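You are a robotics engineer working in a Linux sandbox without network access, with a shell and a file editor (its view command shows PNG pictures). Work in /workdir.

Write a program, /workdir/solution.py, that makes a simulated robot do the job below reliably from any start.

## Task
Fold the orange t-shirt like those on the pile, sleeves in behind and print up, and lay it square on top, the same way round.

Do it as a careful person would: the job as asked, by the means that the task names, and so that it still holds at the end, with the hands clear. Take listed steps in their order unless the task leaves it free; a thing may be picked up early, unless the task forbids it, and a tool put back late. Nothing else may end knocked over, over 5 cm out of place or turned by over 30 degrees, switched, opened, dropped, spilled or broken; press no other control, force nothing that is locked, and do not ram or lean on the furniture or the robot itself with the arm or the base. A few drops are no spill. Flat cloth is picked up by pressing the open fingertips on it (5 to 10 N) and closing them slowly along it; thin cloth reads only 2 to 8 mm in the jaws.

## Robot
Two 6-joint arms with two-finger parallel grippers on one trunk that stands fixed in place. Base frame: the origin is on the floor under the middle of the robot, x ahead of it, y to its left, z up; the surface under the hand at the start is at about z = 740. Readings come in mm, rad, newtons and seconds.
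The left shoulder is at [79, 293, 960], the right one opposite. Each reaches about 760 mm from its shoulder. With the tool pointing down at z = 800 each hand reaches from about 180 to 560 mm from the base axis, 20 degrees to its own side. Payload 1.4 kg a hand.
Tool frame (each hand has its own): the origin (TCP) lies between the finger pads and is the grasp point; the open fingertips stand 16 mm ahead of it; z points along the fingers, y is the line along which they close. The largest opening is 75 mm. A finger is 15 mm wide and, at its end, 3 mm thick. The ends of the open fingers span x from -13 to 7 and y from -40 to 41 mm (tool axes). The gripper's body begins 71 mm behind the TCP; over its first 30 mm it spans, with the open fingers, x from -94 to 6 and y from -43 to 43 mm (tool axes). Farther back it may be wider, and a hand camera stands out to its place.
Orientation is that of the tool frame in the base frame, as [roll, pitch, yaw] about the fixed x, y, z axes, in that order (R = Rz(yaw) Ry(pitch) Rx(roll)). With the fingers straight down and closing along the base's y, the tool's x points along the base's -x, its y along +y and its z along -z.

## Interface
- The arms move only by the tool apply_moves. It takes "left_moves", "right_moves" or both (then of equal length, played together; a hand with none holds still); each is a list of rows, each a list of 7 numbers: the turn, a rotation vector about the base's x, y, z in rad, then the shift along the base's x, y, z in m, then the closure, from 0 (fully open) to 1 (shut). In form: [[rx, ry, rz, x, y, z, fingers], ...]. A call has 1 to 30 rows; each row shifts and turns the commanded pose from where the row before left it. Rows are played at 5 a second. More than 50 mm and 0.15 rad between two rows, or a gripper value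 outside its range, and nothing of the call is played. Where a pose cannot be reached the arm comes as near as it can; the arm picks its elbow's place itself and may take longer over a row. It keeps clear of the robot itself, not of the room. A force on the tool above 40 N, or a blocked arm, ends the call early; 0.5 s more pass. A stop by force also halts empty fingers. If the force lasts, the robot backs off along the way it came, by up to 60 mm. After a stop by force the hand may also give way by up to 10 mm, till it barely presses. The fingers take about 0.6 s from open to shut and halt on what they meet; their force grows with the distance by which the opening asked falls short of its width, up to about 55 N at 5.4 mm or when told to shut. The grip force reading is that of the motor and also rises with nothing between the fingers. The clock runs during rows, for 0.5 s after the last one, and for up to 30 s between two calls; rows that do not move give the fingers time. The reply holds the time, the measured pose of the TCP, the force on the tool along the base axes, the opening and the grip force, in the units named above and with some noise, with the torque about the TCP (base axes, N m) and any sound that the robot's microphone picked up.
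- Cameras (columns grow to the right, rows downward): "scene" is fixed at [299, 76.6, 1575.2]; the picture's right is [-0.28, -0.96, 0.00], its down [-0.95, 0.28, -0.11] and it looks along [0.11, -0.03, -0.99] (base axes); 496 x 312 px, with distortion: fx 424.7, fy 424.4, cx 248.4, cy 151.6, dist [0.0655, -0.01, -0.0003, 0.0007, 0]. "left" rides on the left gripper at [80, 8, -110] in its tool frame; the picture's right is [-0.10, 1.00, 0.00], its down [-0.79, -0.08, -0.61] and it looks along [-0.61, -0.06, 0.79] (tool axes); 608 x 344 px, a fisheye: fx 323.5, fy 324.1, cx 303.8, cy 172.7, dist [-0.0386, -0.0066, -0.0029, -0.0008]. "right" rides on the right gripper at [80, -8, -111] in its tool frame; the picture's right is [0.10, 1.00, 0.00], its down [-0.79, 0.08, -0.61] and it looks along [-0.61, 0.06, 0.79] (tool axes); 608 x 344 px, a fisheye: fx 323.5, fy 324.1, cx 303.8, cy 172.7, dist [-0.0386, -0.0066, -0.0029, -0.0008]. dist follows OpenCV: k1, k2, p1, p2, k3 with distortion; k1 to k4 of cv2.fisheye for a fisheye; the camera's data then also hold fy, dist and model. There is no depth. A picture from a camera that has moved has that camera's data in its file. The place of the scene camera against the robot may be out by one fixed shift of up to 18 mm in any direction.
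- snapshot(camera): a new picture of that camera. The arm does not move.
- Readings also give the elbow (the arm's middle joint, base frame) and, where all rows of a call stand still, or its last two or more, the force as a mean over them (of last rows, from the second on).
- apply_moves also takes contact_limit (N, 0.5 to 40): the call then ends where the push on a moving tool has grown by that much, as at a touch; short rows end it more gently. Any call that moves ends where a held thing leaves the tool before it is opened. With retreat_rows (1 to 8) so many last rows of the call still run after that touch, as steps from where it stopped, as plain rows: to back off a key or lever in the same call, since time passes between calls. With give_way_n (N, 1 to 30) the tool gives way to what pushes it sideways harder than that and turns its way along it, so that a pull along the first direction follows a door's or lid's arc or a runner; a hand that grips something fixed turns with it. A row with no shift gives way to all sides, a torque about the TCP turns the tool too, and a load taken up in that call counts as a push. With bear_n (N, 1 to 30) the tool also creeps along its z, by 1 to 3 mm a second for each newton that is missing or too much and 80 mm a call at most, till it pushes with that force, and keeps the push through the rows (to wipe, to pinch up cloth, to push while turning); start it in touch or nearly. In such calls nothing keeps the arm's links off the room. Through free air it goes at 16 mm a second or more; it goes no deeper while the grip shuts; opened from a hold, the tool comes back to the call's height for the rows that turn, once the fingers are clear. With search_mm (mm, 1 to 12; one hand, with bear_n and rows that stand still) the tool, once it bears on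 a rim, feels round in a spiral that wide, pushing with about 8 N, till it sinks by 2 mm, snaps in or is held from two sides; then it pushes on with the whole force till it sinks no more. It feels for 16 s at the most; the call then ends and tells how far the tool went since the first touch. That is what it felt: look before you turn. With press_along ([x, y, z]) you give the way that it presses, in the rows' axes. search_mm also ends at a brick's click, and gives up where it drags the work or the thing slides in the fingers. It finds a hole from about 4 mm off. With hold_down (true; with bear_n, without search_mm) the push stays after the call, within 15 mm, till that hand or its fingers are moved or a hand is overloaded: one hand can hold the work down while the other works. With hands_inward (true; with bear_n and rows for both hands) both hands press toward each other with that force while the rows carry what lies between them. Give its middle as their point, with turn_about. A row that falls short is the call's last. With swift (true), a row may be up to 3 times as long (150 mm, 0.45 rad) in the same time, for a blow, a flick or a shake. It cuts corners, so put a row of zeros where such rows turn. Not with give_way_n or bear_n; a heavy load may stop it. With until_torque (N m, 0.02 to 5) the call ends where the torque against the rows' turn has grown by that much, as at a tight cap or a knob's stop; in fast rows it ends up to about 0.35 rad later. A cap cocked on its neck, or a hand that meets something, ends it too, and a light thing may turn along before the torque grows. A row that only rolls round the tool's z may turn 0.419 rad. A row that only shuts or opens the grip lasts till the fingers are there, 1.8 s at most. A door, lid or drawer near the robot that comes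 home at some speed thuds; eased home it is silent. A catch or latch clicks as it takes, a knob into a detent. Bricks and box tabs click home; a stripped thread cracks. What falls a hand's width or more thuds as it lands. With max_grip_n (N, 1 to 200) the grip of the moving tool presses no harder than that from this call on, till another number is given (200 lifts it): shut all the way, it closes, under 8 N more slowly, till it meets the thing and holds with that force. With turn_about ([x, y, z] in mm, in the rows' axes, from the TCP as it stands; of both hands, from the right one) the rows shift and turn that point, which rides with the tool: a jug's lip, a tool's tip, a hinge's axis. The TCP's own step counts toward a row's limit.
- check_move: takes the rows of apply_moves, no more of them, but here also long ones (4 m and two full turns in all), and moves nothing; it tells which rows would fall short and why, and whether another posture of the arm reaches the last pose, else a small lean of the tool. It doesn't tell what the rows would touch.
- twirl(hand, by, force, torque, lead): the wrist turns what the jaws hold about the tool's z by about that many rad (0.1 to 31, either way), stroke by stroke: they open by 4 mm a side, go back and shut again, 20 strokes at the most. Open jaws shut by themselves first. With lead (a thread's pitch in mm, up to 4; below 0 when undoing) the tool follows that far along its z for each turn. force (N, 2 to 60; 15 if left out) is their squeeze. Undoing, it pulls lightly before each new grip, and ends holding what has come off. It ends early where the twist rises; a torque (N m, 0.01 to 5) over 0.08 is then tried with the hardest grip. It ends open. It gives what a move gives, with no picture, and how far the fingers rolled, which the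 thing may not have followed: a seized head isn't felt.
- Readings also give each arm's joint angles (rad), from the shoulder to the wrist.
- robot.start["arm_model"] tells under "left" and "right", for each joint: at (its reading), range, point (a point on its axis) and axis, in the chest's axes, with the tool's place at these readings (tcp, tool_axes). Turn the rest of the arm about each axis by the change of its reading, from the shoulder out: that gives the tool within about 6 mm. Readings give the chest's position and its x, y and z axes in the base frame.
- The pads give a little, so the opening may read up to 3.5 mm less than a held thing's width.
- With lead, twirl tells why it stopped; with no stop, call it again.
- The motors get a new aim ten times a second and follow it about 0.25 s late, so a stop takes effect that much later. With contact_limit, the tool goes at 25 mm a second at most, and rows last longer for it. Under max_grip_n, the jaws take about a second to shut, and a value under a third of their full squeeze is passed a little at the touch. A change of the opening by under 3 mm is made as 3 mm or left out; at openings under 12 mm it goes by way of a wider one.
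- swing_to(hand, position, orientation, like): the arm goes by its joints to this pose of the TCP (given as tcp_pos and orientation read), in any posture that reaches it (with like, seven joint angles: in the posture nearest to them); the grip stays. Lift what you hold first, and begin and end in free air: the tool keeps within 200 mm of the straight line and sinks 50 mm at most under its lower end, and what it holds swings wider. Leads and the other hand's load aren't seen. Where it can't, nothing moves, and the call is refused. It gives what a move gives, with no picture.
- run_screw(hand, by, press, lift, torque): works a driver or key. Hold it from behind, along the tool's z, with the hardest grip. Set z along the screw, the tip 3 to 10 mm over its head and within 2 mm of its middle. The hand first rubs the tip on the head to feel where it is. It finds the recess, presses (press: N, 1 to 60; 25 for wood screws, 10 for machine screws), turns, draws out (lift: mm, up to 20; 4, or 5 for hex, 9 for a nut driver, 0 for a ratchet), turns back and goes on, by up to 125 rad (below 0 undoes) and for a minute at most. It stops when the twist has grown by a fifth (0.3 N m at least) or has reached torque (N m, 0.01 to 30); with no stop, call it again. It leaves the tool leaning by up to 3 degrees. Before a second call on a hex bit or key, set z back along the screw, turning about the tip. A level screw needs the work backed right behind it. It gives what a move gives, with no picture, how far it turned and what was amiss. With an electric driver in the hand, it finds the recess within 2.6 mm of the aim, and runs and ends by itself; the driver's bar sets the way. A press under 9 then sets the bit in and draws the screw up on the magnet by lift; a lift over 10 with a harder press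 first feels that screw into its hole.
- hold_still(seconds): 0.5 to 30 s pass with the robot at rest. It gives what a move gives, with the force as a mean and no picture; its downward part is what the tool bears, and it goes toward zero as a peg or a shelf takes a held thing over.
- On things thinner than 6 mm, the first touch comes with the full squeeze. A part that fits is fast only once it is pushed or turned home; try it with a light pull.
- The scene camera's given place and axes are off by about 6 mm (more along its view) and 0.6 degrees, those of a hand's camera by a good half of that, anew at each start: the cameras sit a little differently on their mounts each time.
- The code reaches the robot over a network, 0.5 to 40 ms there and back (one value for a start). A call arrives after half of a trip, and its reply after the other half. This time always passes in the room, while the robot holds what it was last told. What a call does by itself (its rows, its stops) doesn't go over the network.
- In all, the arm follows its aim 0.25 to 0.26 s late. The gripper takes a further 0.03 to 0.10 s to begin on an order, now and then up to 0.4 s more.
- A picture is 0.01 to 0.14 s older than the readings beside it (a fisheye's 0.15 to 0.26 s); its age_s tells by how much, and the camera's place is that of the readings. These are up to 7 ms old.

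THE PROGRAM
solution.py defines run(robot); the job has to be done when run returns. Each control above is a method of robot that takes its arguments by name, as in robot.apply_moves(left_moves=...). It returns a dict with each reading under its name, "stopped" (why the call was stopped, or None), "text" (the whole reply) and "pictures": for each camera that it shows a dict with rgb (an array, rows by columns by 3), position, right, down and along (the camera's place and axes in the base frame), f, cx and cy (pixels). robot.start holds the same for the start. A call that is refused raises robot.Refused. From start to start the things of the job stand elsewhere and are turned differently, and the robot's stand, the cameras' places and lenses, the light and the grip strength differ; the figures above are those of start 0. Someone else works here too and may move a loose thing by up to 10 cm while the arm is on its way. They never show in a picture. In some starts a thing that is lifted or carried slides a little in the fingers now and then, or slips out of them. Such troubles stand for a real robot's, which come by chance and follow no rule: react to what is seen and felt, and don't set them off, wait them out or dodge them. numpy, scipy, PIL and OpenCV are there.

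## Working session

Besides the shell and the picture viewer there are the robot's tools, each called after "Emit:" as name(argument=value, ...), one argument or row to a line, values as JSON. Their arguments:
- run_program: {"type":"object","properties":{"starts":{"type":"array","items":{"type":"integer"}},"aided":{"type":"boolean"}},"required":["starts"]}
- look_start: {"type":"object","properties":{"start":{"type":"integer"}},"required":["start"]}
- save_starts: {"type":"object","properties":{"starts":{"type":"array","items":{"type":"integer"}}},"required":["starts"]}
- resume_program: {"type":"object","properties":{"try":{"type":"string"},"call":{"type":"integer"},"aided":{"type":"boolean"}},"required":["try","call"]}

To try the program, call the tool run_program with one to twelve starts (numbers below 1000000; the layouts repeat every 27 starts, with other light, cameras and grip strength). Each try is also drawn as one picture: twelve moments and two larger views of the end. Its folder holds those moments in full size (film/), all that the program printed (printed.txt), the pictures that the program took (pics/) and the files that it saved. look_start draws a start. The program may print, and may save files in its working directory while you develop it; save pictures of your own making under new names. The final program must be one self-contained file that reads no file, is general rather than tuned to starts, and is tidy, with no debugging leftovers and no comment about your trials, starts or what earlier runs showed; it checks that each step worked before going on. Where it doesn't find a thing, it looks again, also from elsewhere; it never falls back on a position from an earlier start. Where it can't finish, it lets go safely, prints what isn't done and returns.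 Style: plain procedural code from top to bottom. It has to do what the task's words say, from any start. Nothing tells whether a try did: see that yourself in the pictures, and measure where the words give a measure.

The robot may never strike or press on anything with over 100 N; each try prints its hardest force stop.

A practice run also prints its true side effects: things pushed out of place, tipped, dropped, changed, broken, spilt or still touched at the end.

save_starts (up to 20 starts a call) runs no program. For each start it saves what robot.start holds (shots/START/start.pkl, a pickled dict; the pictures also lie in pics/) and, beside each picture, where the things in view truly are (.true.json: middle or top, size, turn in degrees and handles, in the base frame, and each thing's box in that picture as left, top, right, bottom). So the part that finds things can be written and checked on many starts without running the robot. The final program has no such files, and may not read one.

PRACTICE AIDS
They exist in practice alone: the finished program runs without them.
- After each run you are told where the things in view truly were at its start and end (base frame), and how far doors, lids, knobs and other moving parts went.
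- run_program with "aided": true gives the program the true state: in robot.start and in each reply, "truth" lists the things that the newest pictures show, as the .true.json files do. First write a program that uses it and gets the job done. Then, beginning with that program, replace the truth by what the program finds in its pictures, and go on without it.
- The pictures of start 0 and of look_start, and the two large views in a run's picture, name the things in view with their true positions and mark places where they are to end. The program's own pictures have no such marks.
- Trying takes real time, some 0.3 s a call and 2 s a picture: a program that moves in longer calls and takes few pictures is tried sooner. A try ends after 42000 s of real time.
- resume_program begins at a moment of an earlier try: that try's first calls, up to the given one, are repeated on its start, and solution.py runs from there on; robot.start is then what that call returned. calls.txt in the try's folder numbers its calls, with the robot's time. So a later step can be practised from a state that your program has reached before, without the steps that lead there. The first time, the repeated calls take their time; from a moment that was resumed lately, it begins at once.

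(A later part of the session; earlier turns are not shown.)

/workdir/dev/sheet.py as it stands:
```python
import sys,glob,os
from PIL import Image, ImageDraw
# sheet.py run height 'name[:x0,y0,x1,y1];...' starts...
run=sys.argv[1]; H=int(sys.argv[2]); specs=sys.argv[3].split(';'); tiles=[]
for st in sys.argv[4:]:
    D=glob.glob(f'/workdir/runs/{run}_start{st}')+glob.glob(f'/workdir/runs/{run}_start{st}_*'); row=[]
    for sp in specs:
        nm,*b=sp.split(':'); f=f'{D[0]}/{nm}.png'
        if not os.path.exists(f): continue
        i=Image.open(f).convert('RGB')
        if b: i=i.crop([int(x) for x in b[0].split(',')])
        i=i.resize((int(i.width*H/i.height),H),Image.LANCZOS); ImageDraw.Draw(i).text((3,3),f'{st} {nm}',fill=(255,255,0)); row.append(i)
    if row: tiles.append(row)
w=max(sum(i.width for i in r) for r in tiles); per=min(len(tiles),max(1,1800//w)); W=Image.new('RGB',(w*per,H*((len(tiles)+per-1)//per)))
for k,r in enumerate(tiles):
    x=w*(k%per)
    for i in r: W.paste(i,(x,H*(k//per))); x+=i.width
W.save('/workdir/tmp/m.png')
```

```bash
cd /workdir/dev; for s in 163 166 169 172; do echo == $s; grep LAYOUT /workdir/runs/026_start$s/log.txt; sed -n '/STEP laying/,/STEP putting/p' /workdir/runs/026_start$s/log.txt | grep -v "^{" | cut -c1-175 | head -32; done; python3 sheet.py 026 225 'packet:0,0,400,400;turned:0,0,400,400;laid' 162 163 165 166 168 169 170 171 172 173 174 175
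```

```text
== 163
LAYOUT 1 384 36
STEP laying the shirt on the pile
 c156 look_at t=184/1718 |l [388  14 962] e=[5 1 3] re=1 tilt=4 op=74.9
 c159 park t=188/1726 |l [274 437 924] e=[-6 -3 -6] re=1 tilt=1 op=74.9
MEASURE [533.9 128.4 180.9] 216 197
KEEP turned call 160
 c161 scoop t=192/1736 |l [328 208 838] e=[5 5 5] re=0 tilt=26 op=56.9 |r [331  37 835] e=[ 5 -7  2] re=1 tilt=26 op=56.9
 c162 scoop t=193/1738 |l [326 203 801] e=[3 0 3] re=1 tilt=27 op=56.9 |r [328  49 803] e=[2 4 5] re=1 tilt=27 op=56.9
 c163 scoop t=194/1739 |l [322 203 780] e=[-1  0 -2] re=0 tilt=26 op=56.9 |r [326  45 781] e=[ 0  0 -1] re=0 tilt=26 op=56.9
   offset left -0.15451109965362175
   offset right -5.206779726596013
 c167 scoop t=195/1759 |l [324 202 753] e=[ 1 -2  1] re=0 tilt=27 op=56.9 |r [329  47 756] e=[-2  3  4] re=0 tilt=26 op=56.9
 c168 scoop t=196/1796 |l [324 202 752] e=[ 0  0 -1] re=0 tilt=26 op=56.9 |r [329  47 756] e=[0 0 0] re=0 tilt=26 op=56.9
 c169 scoop t=198/1862 |l [356 198 752] e=[ 4 -5  0] re=2 tilt=28 op=4.9 |r [359  56 756] e=[2 8 0] re=2 tilt=28 op=4.7
   held left 39 4.9
   held right 35 4.7
 c172 scoop t=199/1893 |l [344 201 765] e=[-12   4 -14] re=3 tilt=26 op=4.9 |r [354  46 760] e=[ -5  -9 -22] re=3 tilt=26 op=4.7
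pinch left 177 -72
pinch right 176 70
 c173 lay_on_pile t=202/1984 |l [449 203 993] e=[5 2 4] re=1 tilt=23 op=4.9 |r [447  52 979] e=[ 0 -3 -9] re=3 tilt=30 op=4.7
 c176 lay_on_pile t=206/2079 |l [ 233 -103  990] e=[-2  2  1] re=2 tilt=25 op=4.7 |r [ 288 -242 1002] e=[ 5  1 15] re=2 tilt=25 op=4.7
 c179 lay_on_pile t=207/2123 |l [300 -86 938] e=[ 0 -3  6] re=1 tilt=24 op=4.7 |r [ 338 -223  930] e=[-9 -3 -1] re=1 tilt=25 op=4.7
 c181 lay_on_pile t=208/2173 |l [363 -61 875] e=[-1  0  0] re=0 tilt=24 op=4.7 |r [ 410 -198  876] e=[-1  0  2] re=1 tilt=24 op=4.7
 c183 lay_down t=210/2210 |l [392 -45 841] e=[-5  4 -5] re=1 tilt=23 op=4.9 |r [ 444 -187  848] e=[1 0 1] re=0 tilt=24 op=4.7
 c184 lay_down t=210/2247 |l [429 -39 819] e=[ 0 -1  1] re=0 tilt=24 op=4.9 |r [ 475 -178  818] e=[-1 -1  0] re=0 tilt=24 op=4.7
 c187 lay_down t=212/2296 |l [478 -27 819] e=[ 7 -4  1] re=1 tilt=25 op=27.8 |r [ 525 -159  822] e=[7 2 4] re=1 tilt=24 op=27.8
 c188 lay_down t=213/2307 |l [466 -20 875] e=[ -1   5 -18] re=2 tilt=22 op=27.8 |r [ 513 -164  878] e=[  0  -1 -15] re=1 tilt=24 op=27.8
 c189 park t=217/2316 |l [281 434 942] e=[ 1 -6 12] re=2 tilt=2 op=72.8 |r [ 283 -438  937] e=[3 2 7] re=1 tilt=1 op=72.8
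 c190 look_at t=219/2320 |r [ 257 -180 1013] e=[-3 -4  1] re=1 tilt=3 op=72.8
PILE now in seen frame [-2.  7.] -1.1 771.0
RESULT corners [[-33, 26], [-13, -121], [214, -70], [197, 101]] own [[192, 63], [201, -53], [34, -51], [70, -33]] neck [  75. -111.] top 834.0
 c193 look_at t=223/2330 |r [340 -60 960] e=[-4 -3  2] re=1 tilt=1 op=72.8
STEP putting the pile back
== 166
LAYOUT 4 384 28
STEP laying the shirt on the pile
 c186 look_at t=222/1933 |l [391   4 963] e=[2 0 4] re=1 tilt=4 op=74.6
 c189 park t=226/1943 |l [277 438 926] e=[-3 -2 -4] re=1 tilt=0 op=74.6
MEASURE [536.3 114.3 178.6] 214 182
KEEP turned call 190
 c191 scoop t=230/1955 |l [332 199 835] e=[5 5 2] re=1 tilt=27 op=49.5 |r [327  39 833] e=[  3 -10   0] re=1 tilt=26 op=50.2
 c192 scoop t=231/1957 |l [329 192 799] e=[ 1 -2  1] re=1 tilt=27 op=49.5 |r [328  57 803] e=[4 8 5] re=1 tilt=27 op=50.2
 c193 scoop t=232/1963 |l [328 193 782] e=[ 0 -1  0] re=0 tilt=26 op=49.5 |r [323  50 782] e=[-1  1  0] re=0 tilt=26 op=50.2
   offset left -0.16351938525690485
   offset right 8.43649517072718
 c197 scoop t=233/1988 |l [328 194 755] e=[ 1 -1  3] re=0 tilt=26 op=49.8 |r [316  49 755] e=[0 0 3] re=0 tilt=26 op=50.2
 c198 scoop t=234/2044 |l [328 194 755] e=[0 0 0] re=0 tilt=26 op=49.8 |r [316  49 755] e=[0 0 0] re=0 tilt=26 op=49.8
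 c199 scoop t=236/2106 |l [354 190 756] e=[ 2 -3  1] re=1 tilt=27 op=0.0 |r [317  46 749] e=[-22  -2  -5] re=3 tilt=24 op=0.0
   held left 29 0.0
   held right 5 0.0
 c202 scoop t=237/2153 |l [344 194 784] e=[ -9   4 -13] re=2 tilt=26 op=20.1 |r [326  43 773] e=[  9  -4 -16] re=2 tilt=24 op=20.1
 c203 scoop t=239/2156 |l [340 195 802] e=[8 1 4] re=1 tilt=27 op=50.2 |r [328  52 804] e=[9 3 6] re=1 tilt=27 op=50.2
 c204 scoop t=239/2158 |l [331 194 786] e=[-1  0  4] re=0 tilt=26 op=50.2 |r [324  51 795] e=[ 4  2 13] re=1 tilt=27 op=50.2
   offset left -4.98786731733801
   offset right -3.0706000109920706
 c207 scoop t=241/2187 |l [336 193 756] e=[-1 -1  4] re=0 tilt=26 op=50.2 |r [324  50 755] e=[1 1 3] re=0 tilt=26 op=50.2
   !! stopped in row 2 (left hand): the force on the tool passed its limit at 40 N (the readings are from after the stop); the commanded pose is now the measured one
TROUBLE a move was stopped (stopped in row 2 (left hand): the force on the tool passed its limit at 40 N (the readings are from after the stop); the commanded pose is now the 
 c208 let_go t=242/2221 |l [336 193 756] e=[0 0 0] re=0 tilt=26 op=50.2 |r [323  50 755] e=[0 0 0] re=0 tilt=26 op=50.2
 c209 park t=246/2259 |l [279 437 929] e=[-1 -3 -1] re=1 tilt=0 op=74.9 |r [ 281 -438  928] e=[ 1  2 -2] re=1 tilt=1 op=74.9
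STEP laying the shirt on the pile
 c210 look_at t=249/2265 |l [384   8 963] e=[1 3 4] re=1 tilt=3 op=74.9
 c213 park t=253/2275 |l [277 437 928] e=[-3 -3 -2] re=0 tilt=0 op=74.9
MEASURE [542.8 112.  177.2] 216 185
KEEP turned call 214
 c215 scoop t=258/2286 |l [339 195 837] e=[5 6 4] re=1 tilt=27 op=49.8 |r [326  43 837] e=[-1 -7  4] re=2 tilt=26 op=50.2
 c216 scoop t=259/2288 |l [333 189 797] e=[ 0  0 -1] re=0 tilt=26 op=49.8 |r [331  57 805] e=[4 8 7] re=1 tilt=27 op=50.2
== 169
LAYOUT 7 384 36
STEP laying the shirt on the pile
 c147 look_at t=188/1756 |l [391  19 962] e=[0 0 3] re=1 tilt=4 op=74.5
 c150 park t=192/1765 |l [276 437 927] e=[-4 -3 -3] re=1 tilt=0 op=74.5
MEASURE [540.9 132.9 180. ] 224 182
KEEP turned call 151
 c152 scoop t=196/1776 |l [332 214 835] e=[8 4 2] re=1 tilt=27 op=57.4 |r [331  57 834] e=[ 7 -3  1] re=1 tilt=26 op=57.7
 c153 scoop t=197/1779 |l [324 209 800] e=[-1 -1  2] re=0 tilt=26 op=57.4 |r [326  64 802] e=[2 4 4] re=1 tilt=27 op=57.7
 c154 scoop t=198/1780 |l [324 210 783] e=[-1  0  1] re=0 tilt=26 op=57.4 |r [323  62 781] e=[-2  1 -1] re=0 tilt=26 op=57.7
   offset left 2.4844752969048978
   offset right 7.866647517189122
 c158 scoop t=199/1796 |l [324 209 751] e=[ 2 -1 -1] re=1 tilt=27 op=57.4 |r [318  59 753] e=[ 1 -1  1] re=0 tilt=26 op=57.7
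 c159 scoop t=200/1835 |l [324 209 750] e=[ 0  0 -1] re=0 tilt=27 op=57.4 |r [318  59 753] e=[0 0 0] re=0 tilt=26 op=57.4
 c160 scoop t=202/1897 |l [342 208 746] e=[-11  -1  -4] re=2 tilt=26 op=1.7 |r [343  65 751] e=[-3  6 -2] re=1 tilt=28 op=3.1
   held left 27 1.7
   held right 33 3.1
 c163 scoop t=203/1927 |l [343 208 767] e=[ 1  0 -4] re=0 tilt=26 op=1.7 |r [340  57 754] e=[ -3  -8 -22] re=2 tilt=25 op=3.1
pinch left 199 -75
pinch right 198 68
 c164 lay_on_pile t=206/2029 |l [ 445  211 1015] e=[4 1 4] re=1 tilt=24 op=1.7 |r [ 442   65 1012] e=[0 2 1] re=1 tilt=35 op=3.1
 c167 lay_on_pile t=210/2109 |l [ 244 -103 1011] e=[ 0 -2  0] re=1 tilt=25 op=1.7 |r [ 294 -242 1019] e=[ 4 -2  9] re=2 tilt=26 op=2.8
 c170 lay_on_pile t=211/2153 |l [317 -75 951] e=[1 2 5] re=1 tilt=24 op=1.7 |r [ 354 -216  946] e=[-8  0  0] re=1 tilt=25 op=2.8
 c172 lay_on_pile t=213/2198 |l [388 -53 882] e=[0 0 0] re=0 tilt=24 op=1.7 |r [ 434 -194  884] e=[ 1 -1  2] re=0 tilt=24 op=2.8
 c174 lay_down t=214/2233 |l [423 -41 850] e=[-1  0  0] re=0 tilt=24 op=1.7 |r [ 471 -182  853] e=[2 0 3] re=0 tilt=24 op=2.8
 c175 lay_down t=215/2266 |l [461 -31 820] e=[ 0 -1  2] re=0 tilt=24 op=1.7 |r [ 506 -170  816] e=[ 1  0 -2] re=0 tilt=24 op=3.1
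 c178 lay_down t=216/2304 |l [507 -15 815] e=[ 4  1 -3] re=1 tilt=24 op=28.0 |r [ 552 -157  817] e=[ 3 -1 -1] re=1 tilt=23 op=28.3
 c179 lay_down t=217/2306 |l [498 -12 876] e=[ -1   5 -17] re=2 tilt=23 op=28.0 |r [ 543 -159  883] e=[  0  -2 -10] re=1 tilt=24 op=28.3
 c180 park t=222/2315 |l [281 433 943] e=[ 1 -7 13] re=2 tilt=2 op=75.0 |r [ 282 -438  933] e=[2 2 3] re=1 tilt=1 op=75.0
 c181 look_at t=224/2319 |r [ 262 -175 1013] e=[-8  0  2] re=0 tilt=3 op=75.0
PILE now in seen frame [4. 6.] -0.1 771.0
RESULT corners [[-13, 114], [82, -93], [234, -42], [107, 222]] own [[121, 197], [198, 117], [95, -76], [51, 62]] neck [219.  10.] top 816.0
 c184 look_at t=228/2328 |r [356 -61 960] e=[ 1 -4  2] re=0 tilt=0 op=75.0
STEP putting the pile back
== 172
LAYOUT 10 398 36
STEP laying the shirt on the pile
 c165 look_at t=196/1798 |l [378  14 964] e=[-1  1  5] re=1 tilt=4 op=74.6
 c168 park t=200/1807 |l [278 439 927] e=[-2 -1 -3] re=0 tilt=0 op=74.6
MEASURE [529.9 120.7 177.6] 209 190
KEEP turned call 169
 c170 scoop t=205/1820 |l [339 204 835] e=[8 4 2] re=1 tilt=26 op=59.7 |r [332  45 838] e=[ 8 -8  5] re=1 tilt=26 op=56.8
 c171 scoop t=206/1822 |l [331 199 800] e=[ 1 -1  2] re=1 tilt=26 op=59.7 |r [325  60 801] e=[0 7 3] re=1 tilt=27 op=56.8
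 c172 scoop t=207/1825 |l [331 200 782] e=[0 0 0] re=0 tilt=26 op=59.7 |r [321  54 781] e=[-3  1 -1] re=0 tilt=26 op=56.8
   offset left 2.2460125040465115
   offset right 0.5834764532213835
 c176 scoop t=208/1842 |l [331 199 750] e=[ 2 -1 -2] re=1 tilt=27 op=59.7 |r [324  54 751] e=[ 0  1 -1] re=0 tilt=26 op=56.8
 c177 scoop t=209/1886 |l [330 199 748] e=[ 0  0 -2] re=0 tilt=27 op=59.7 |r [323  54 751] e=[0 0 0] re=0 tilt=26 op=56.8
 c178 scoop t=211/1971 |l [361 191 750] e=[ 2 -7  1] re=2 tilt=28 op=7.6 |r [353  59 750] e=[ 1  6 -1] re=2 tilt=28 op=2.3
   held left 40 7.6
   held right 36 2.3
 c181 scoop t=212/2020 |l [352 195 762] e=[ -9   4 -14] re=3 tilt=27 op=7.6 |r [346  50 754] e=[ -7  -9 -22] re=3 tilt=26 op=2.3
pinch left 172 -64
pinch right 174 69
 c182 lay_on_pile t=215/2147 |l [449 192 989] e=[2 2 5] re=2 tilt=23 op=7.6 |r [444  53 980] e=[ 5  0 -7] re=2 tilt=28 op=2.3
 c185 lay_on_pile t=218/2242 |l [ 249 -144  985] e=[3 1 1] re=1 tilt=25 op=7.3 |r [ 309 -268 1001] e=[ 3 -1 14] re=2 tilt=25 op=2.3
 c188 lay_on_pile t=220/2286 |l [ 301 -116  922] e=[-4 -1 -6] re=1 tilt=23 op=7.3 |r [ 358 -239  931] e=[-9 -2  1] re=1 tilt=24 op=2.3
 c190 lay_on_pile t=222/2332 |l [366 -87 885] e=[ 2 -2 12] re=2 tilt=26 op=7.3 |r [ 429 -212  875] e=[ 2 -5  1] re=0 tilt=24 op=2.3
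 c192 lay_down t=223/2375 |l [392 -68 845] e=[-3  2 -1] re=1 tilt=24 op=7.3 |r [ 458 -191  846] e=[0 1 0] re=0 tilt=24 op=2.3
 c193 lay_down t=224/2423 |l [421 -55 815] e=[-3  1 -3] re=1 tilt=23 op=7.3 |r [ 490 -176  819] e=[3 1 1] re=1 tilt=24 op=2.3
 c196 lay_down t=225/2493 |l [468 -37 820] e=[ 3 -1  2] re=1 tilt=25 op=27.4 |r [ 530 -155  820] e=[2 2 2] re=1 tilt=24 op=28.1
 c197 lay_down t=226/2512 |l [458 -32 871] e=[ -2   6 -22] re=2 tilt=22 op=27.4 |r [ 519 -157  880] e=[ -4   2 -13] re=2 tilt=24 op=28.1
 c198 park t=231/2523 |l [283 433 947] e=[ 3 -7 17] re=2 tilt=2 op=74.6 |r [ 285 -438  937] e=[5 2 7] re=1 tilt=0 op=74.9
 c199 look_at t=233/2528 |r [ 271 -205 1009] e=[-4 -2 -2] re=1 tilt=3 op=74.9
PILE now in seen frame [4. 5.] -1.5 771.0
RESULT corners [[13, 101], [16, -96], [226, -85], [228, 86]] own [[223, 64], [204, -44], [102, 31], [108, -23]] neck [192.  14.] top 824.0
 c202 look_at t=237/2539 |r [345 -78 963] e=[ 2 -3  5] re=0 tilt=0 op=74.9
STEP putting the pile back
```

View /workdir/tmp/m.png

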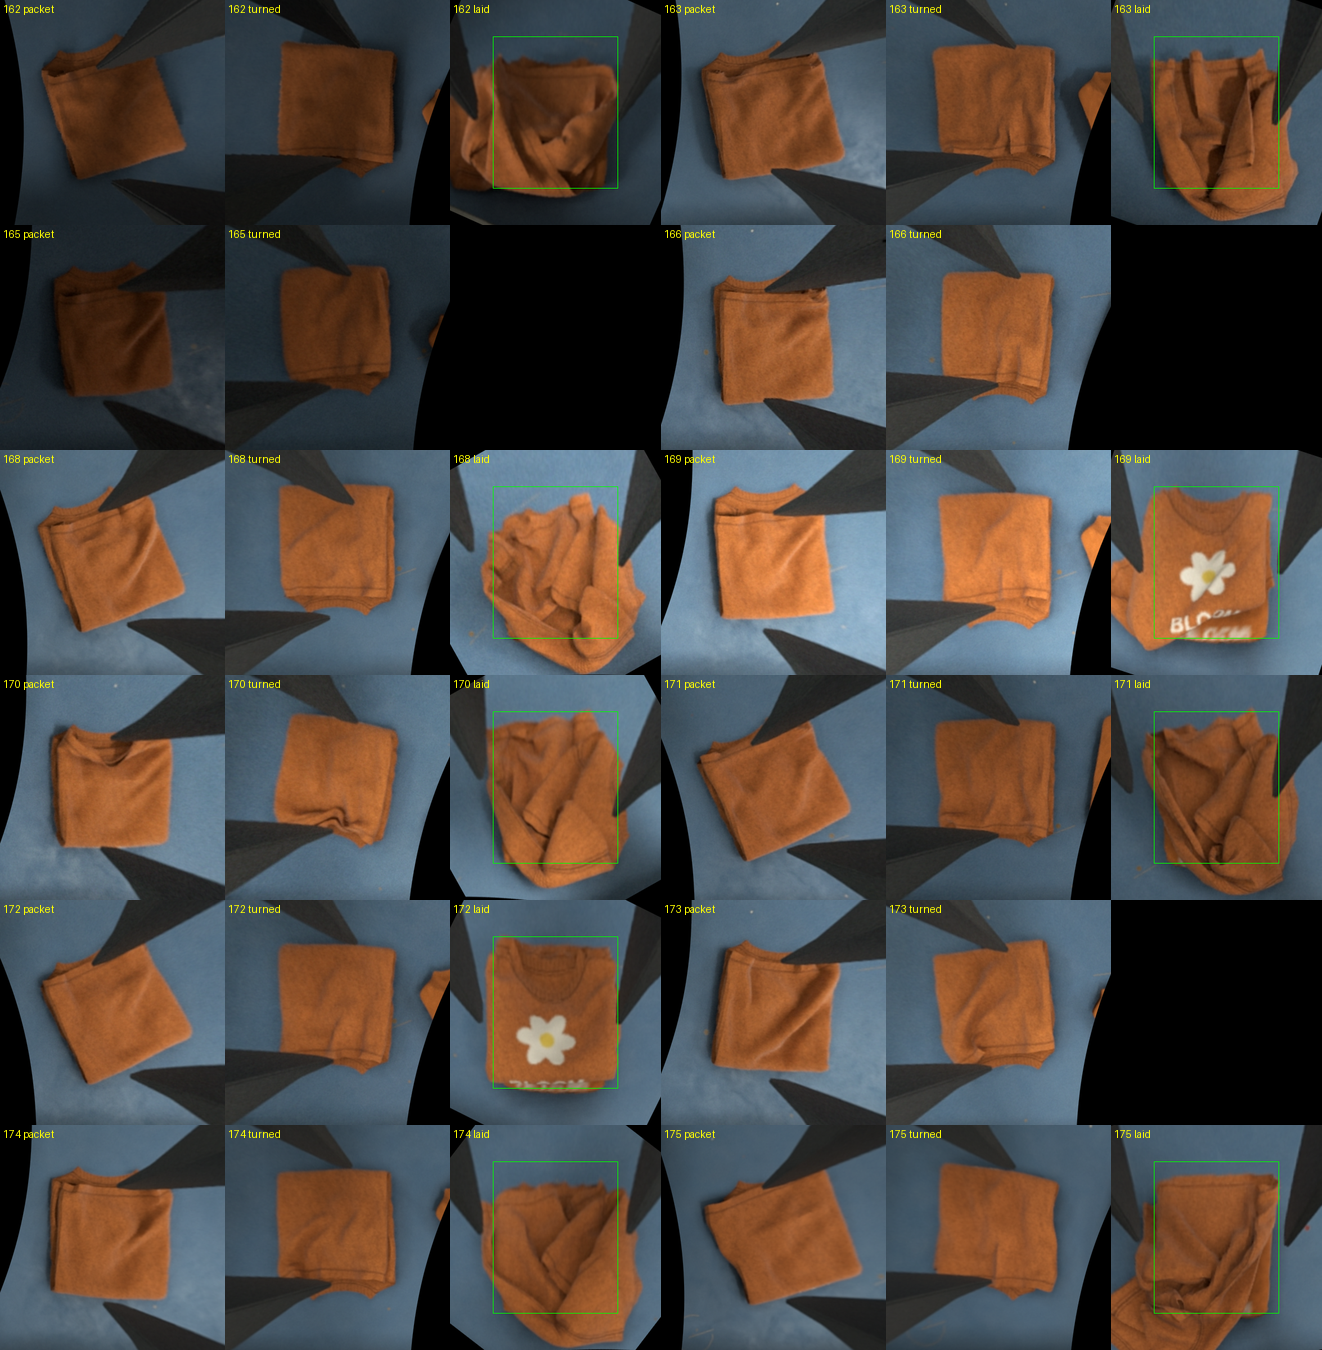

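```bash
cd /workdir/dev; ls /workdir/runs/026_start163/pics | grep png | tr '\n' ' ' | cut -c1-900; python3 - <<'EOF'
from PIL import Image, ImageDraw
import glob
rows=[]
for s,cs in ((163,(165,166,170,171,175,178)),(172,(174,175,179,180,184,187)),(169,(156,157,161,162,166,169))):
    F=sorted(glob.glob(f'/workdir/runs/026_start{s}/pics/*.png')); print(s,[f.split('/')[-1] for f in F][-34:-10])
EOF
sed -n 160,176p /workdir/runs/026_start163/calls.txt | cut -c1-150
```

```text
000_left.png 000_right.png 000_scene.png 001_left.png 002_right.png 004_scene.png 007_left.png 008_right.png 012_left.png 013_right.png 017_left.png 018_right.png 021_left.png 022_right.png 027_right.png 030_right.png 034_right.png 036_scene.png 040_scene.png 041_right.png 045_right.png 050_right.png 055_scene.png 056_scene.png 060_scene.png 061_left.png 065_left.png 070_left.png 075_scene.png 079_left.png 081_scene.png 085_scene.png 086_left.png 087_right.png 091_left.png 092_right.png 098_left.png 099_right.png 107_left.png 109_scene.png 122_left.png 125_scene.png 138_left.png 140_scene.png 143_right.png 146_right.png 149_right.png 153_right.png 164_left.png 165_right.png 171_right.png 174_right.png 178_left.png 181_scene.png 185_scene.png 186_left.png 187_right.png 191_left.png 192_right.png 195_scene.png 196_right.png 198_scene.png 199_right.png 201_right.png 203_right.png 206_left.p
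163 ['174_right.png', '178_left.png', '181_scene.png', '185_scene.png', '186_left.png', '187_right.png', '191_left.png', '192_right.png', '195_scene.png', '196_right.png', '198_scene.png', '199_right.png', '201_right.png', '203_right.png', '206_left.png', '207_right.png', '214_right.png', '217_right.png', '227_left.png', '228_right.png', '234_right.png', '238_right.png', '242_left.png', '246_right.png']
172 ['145_right.png', '148_right.png', '151_right.png', '155_right.png', '166_left.png', '167_right.png', '173_right.png', '176_right.png', '179_right.png', '182_right.png', '187_left.png', '189_scene.png', '193_scene.png', '194_left.png', '195_right.png', '199_left.png', '200_right.png', '203_scene.png', '204_right.png', '206_scene.png', '207_right.png', '209_right.png', '211_right.png', '214_left.png']
169 ['120_left.png', '122_scene.png', '135_left.png', '137_scene.png', '140_right.png', '143_right.png', '155_left.png', '156_right.png', '161_right.png', '164_right.png', '169_left.png', '171_scene.png', '175_scene.png', '176_left.png', '177_right.png', '181_left.png', '182_right.png', '185_scene.png', '186_right.png', '188_scene.png', '189_right.png', '191_right.png', '193_right.png', '196_left.png']
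160 187.9 s snapshot
161 192.5 s apply_moves
162 193.4 s apply_moves
163 194.2 s apply_moves
164 194.2 s snapshot
165 194.2 s snapshot
166 194.2 s snapshot
167 195.0 s apply_moves
168 196.5 s apply_moves
169 198.5 s apply_moves
170 198.5 s snapshot
171 198.5 s snapshot
172 199.2 s apply_moves
173 202.5 s apply_moves
174 202.6 s snapshot
175 202.6 s snapshot
176 205.6 s apply_moves
```

```bash
cd /workdir/dev; python3 - <<'EOF'
from PIL import Image, ImageDraw
R=[(163,['186_left','191_left','187_right','192_right','196_right']),(172,['194_left','199_left','195_right','200_right','204_right']),(169,['176_left','181_left','177_right','182_right','186_right'])]
W=Image.new('RGB',(380*5,380*3))
for r,(s,F) in enumerate(R):
    for k,f in enumerate(F):
        i=Image.open(f'/workdir/runs/026_start{s}/pics/{f}.png').convert('RGB').crop((185,20,425,260)).resize((380,380),Image.LANCZOS); ImageDraw.Draw(i).text((3,3),f'{s} {f}',fill=(255,255,0)); W.paste(i,(380*k,380*r))
W.save('/workdir/tmp/m.png')
EOF
```

```text
(no output)
```

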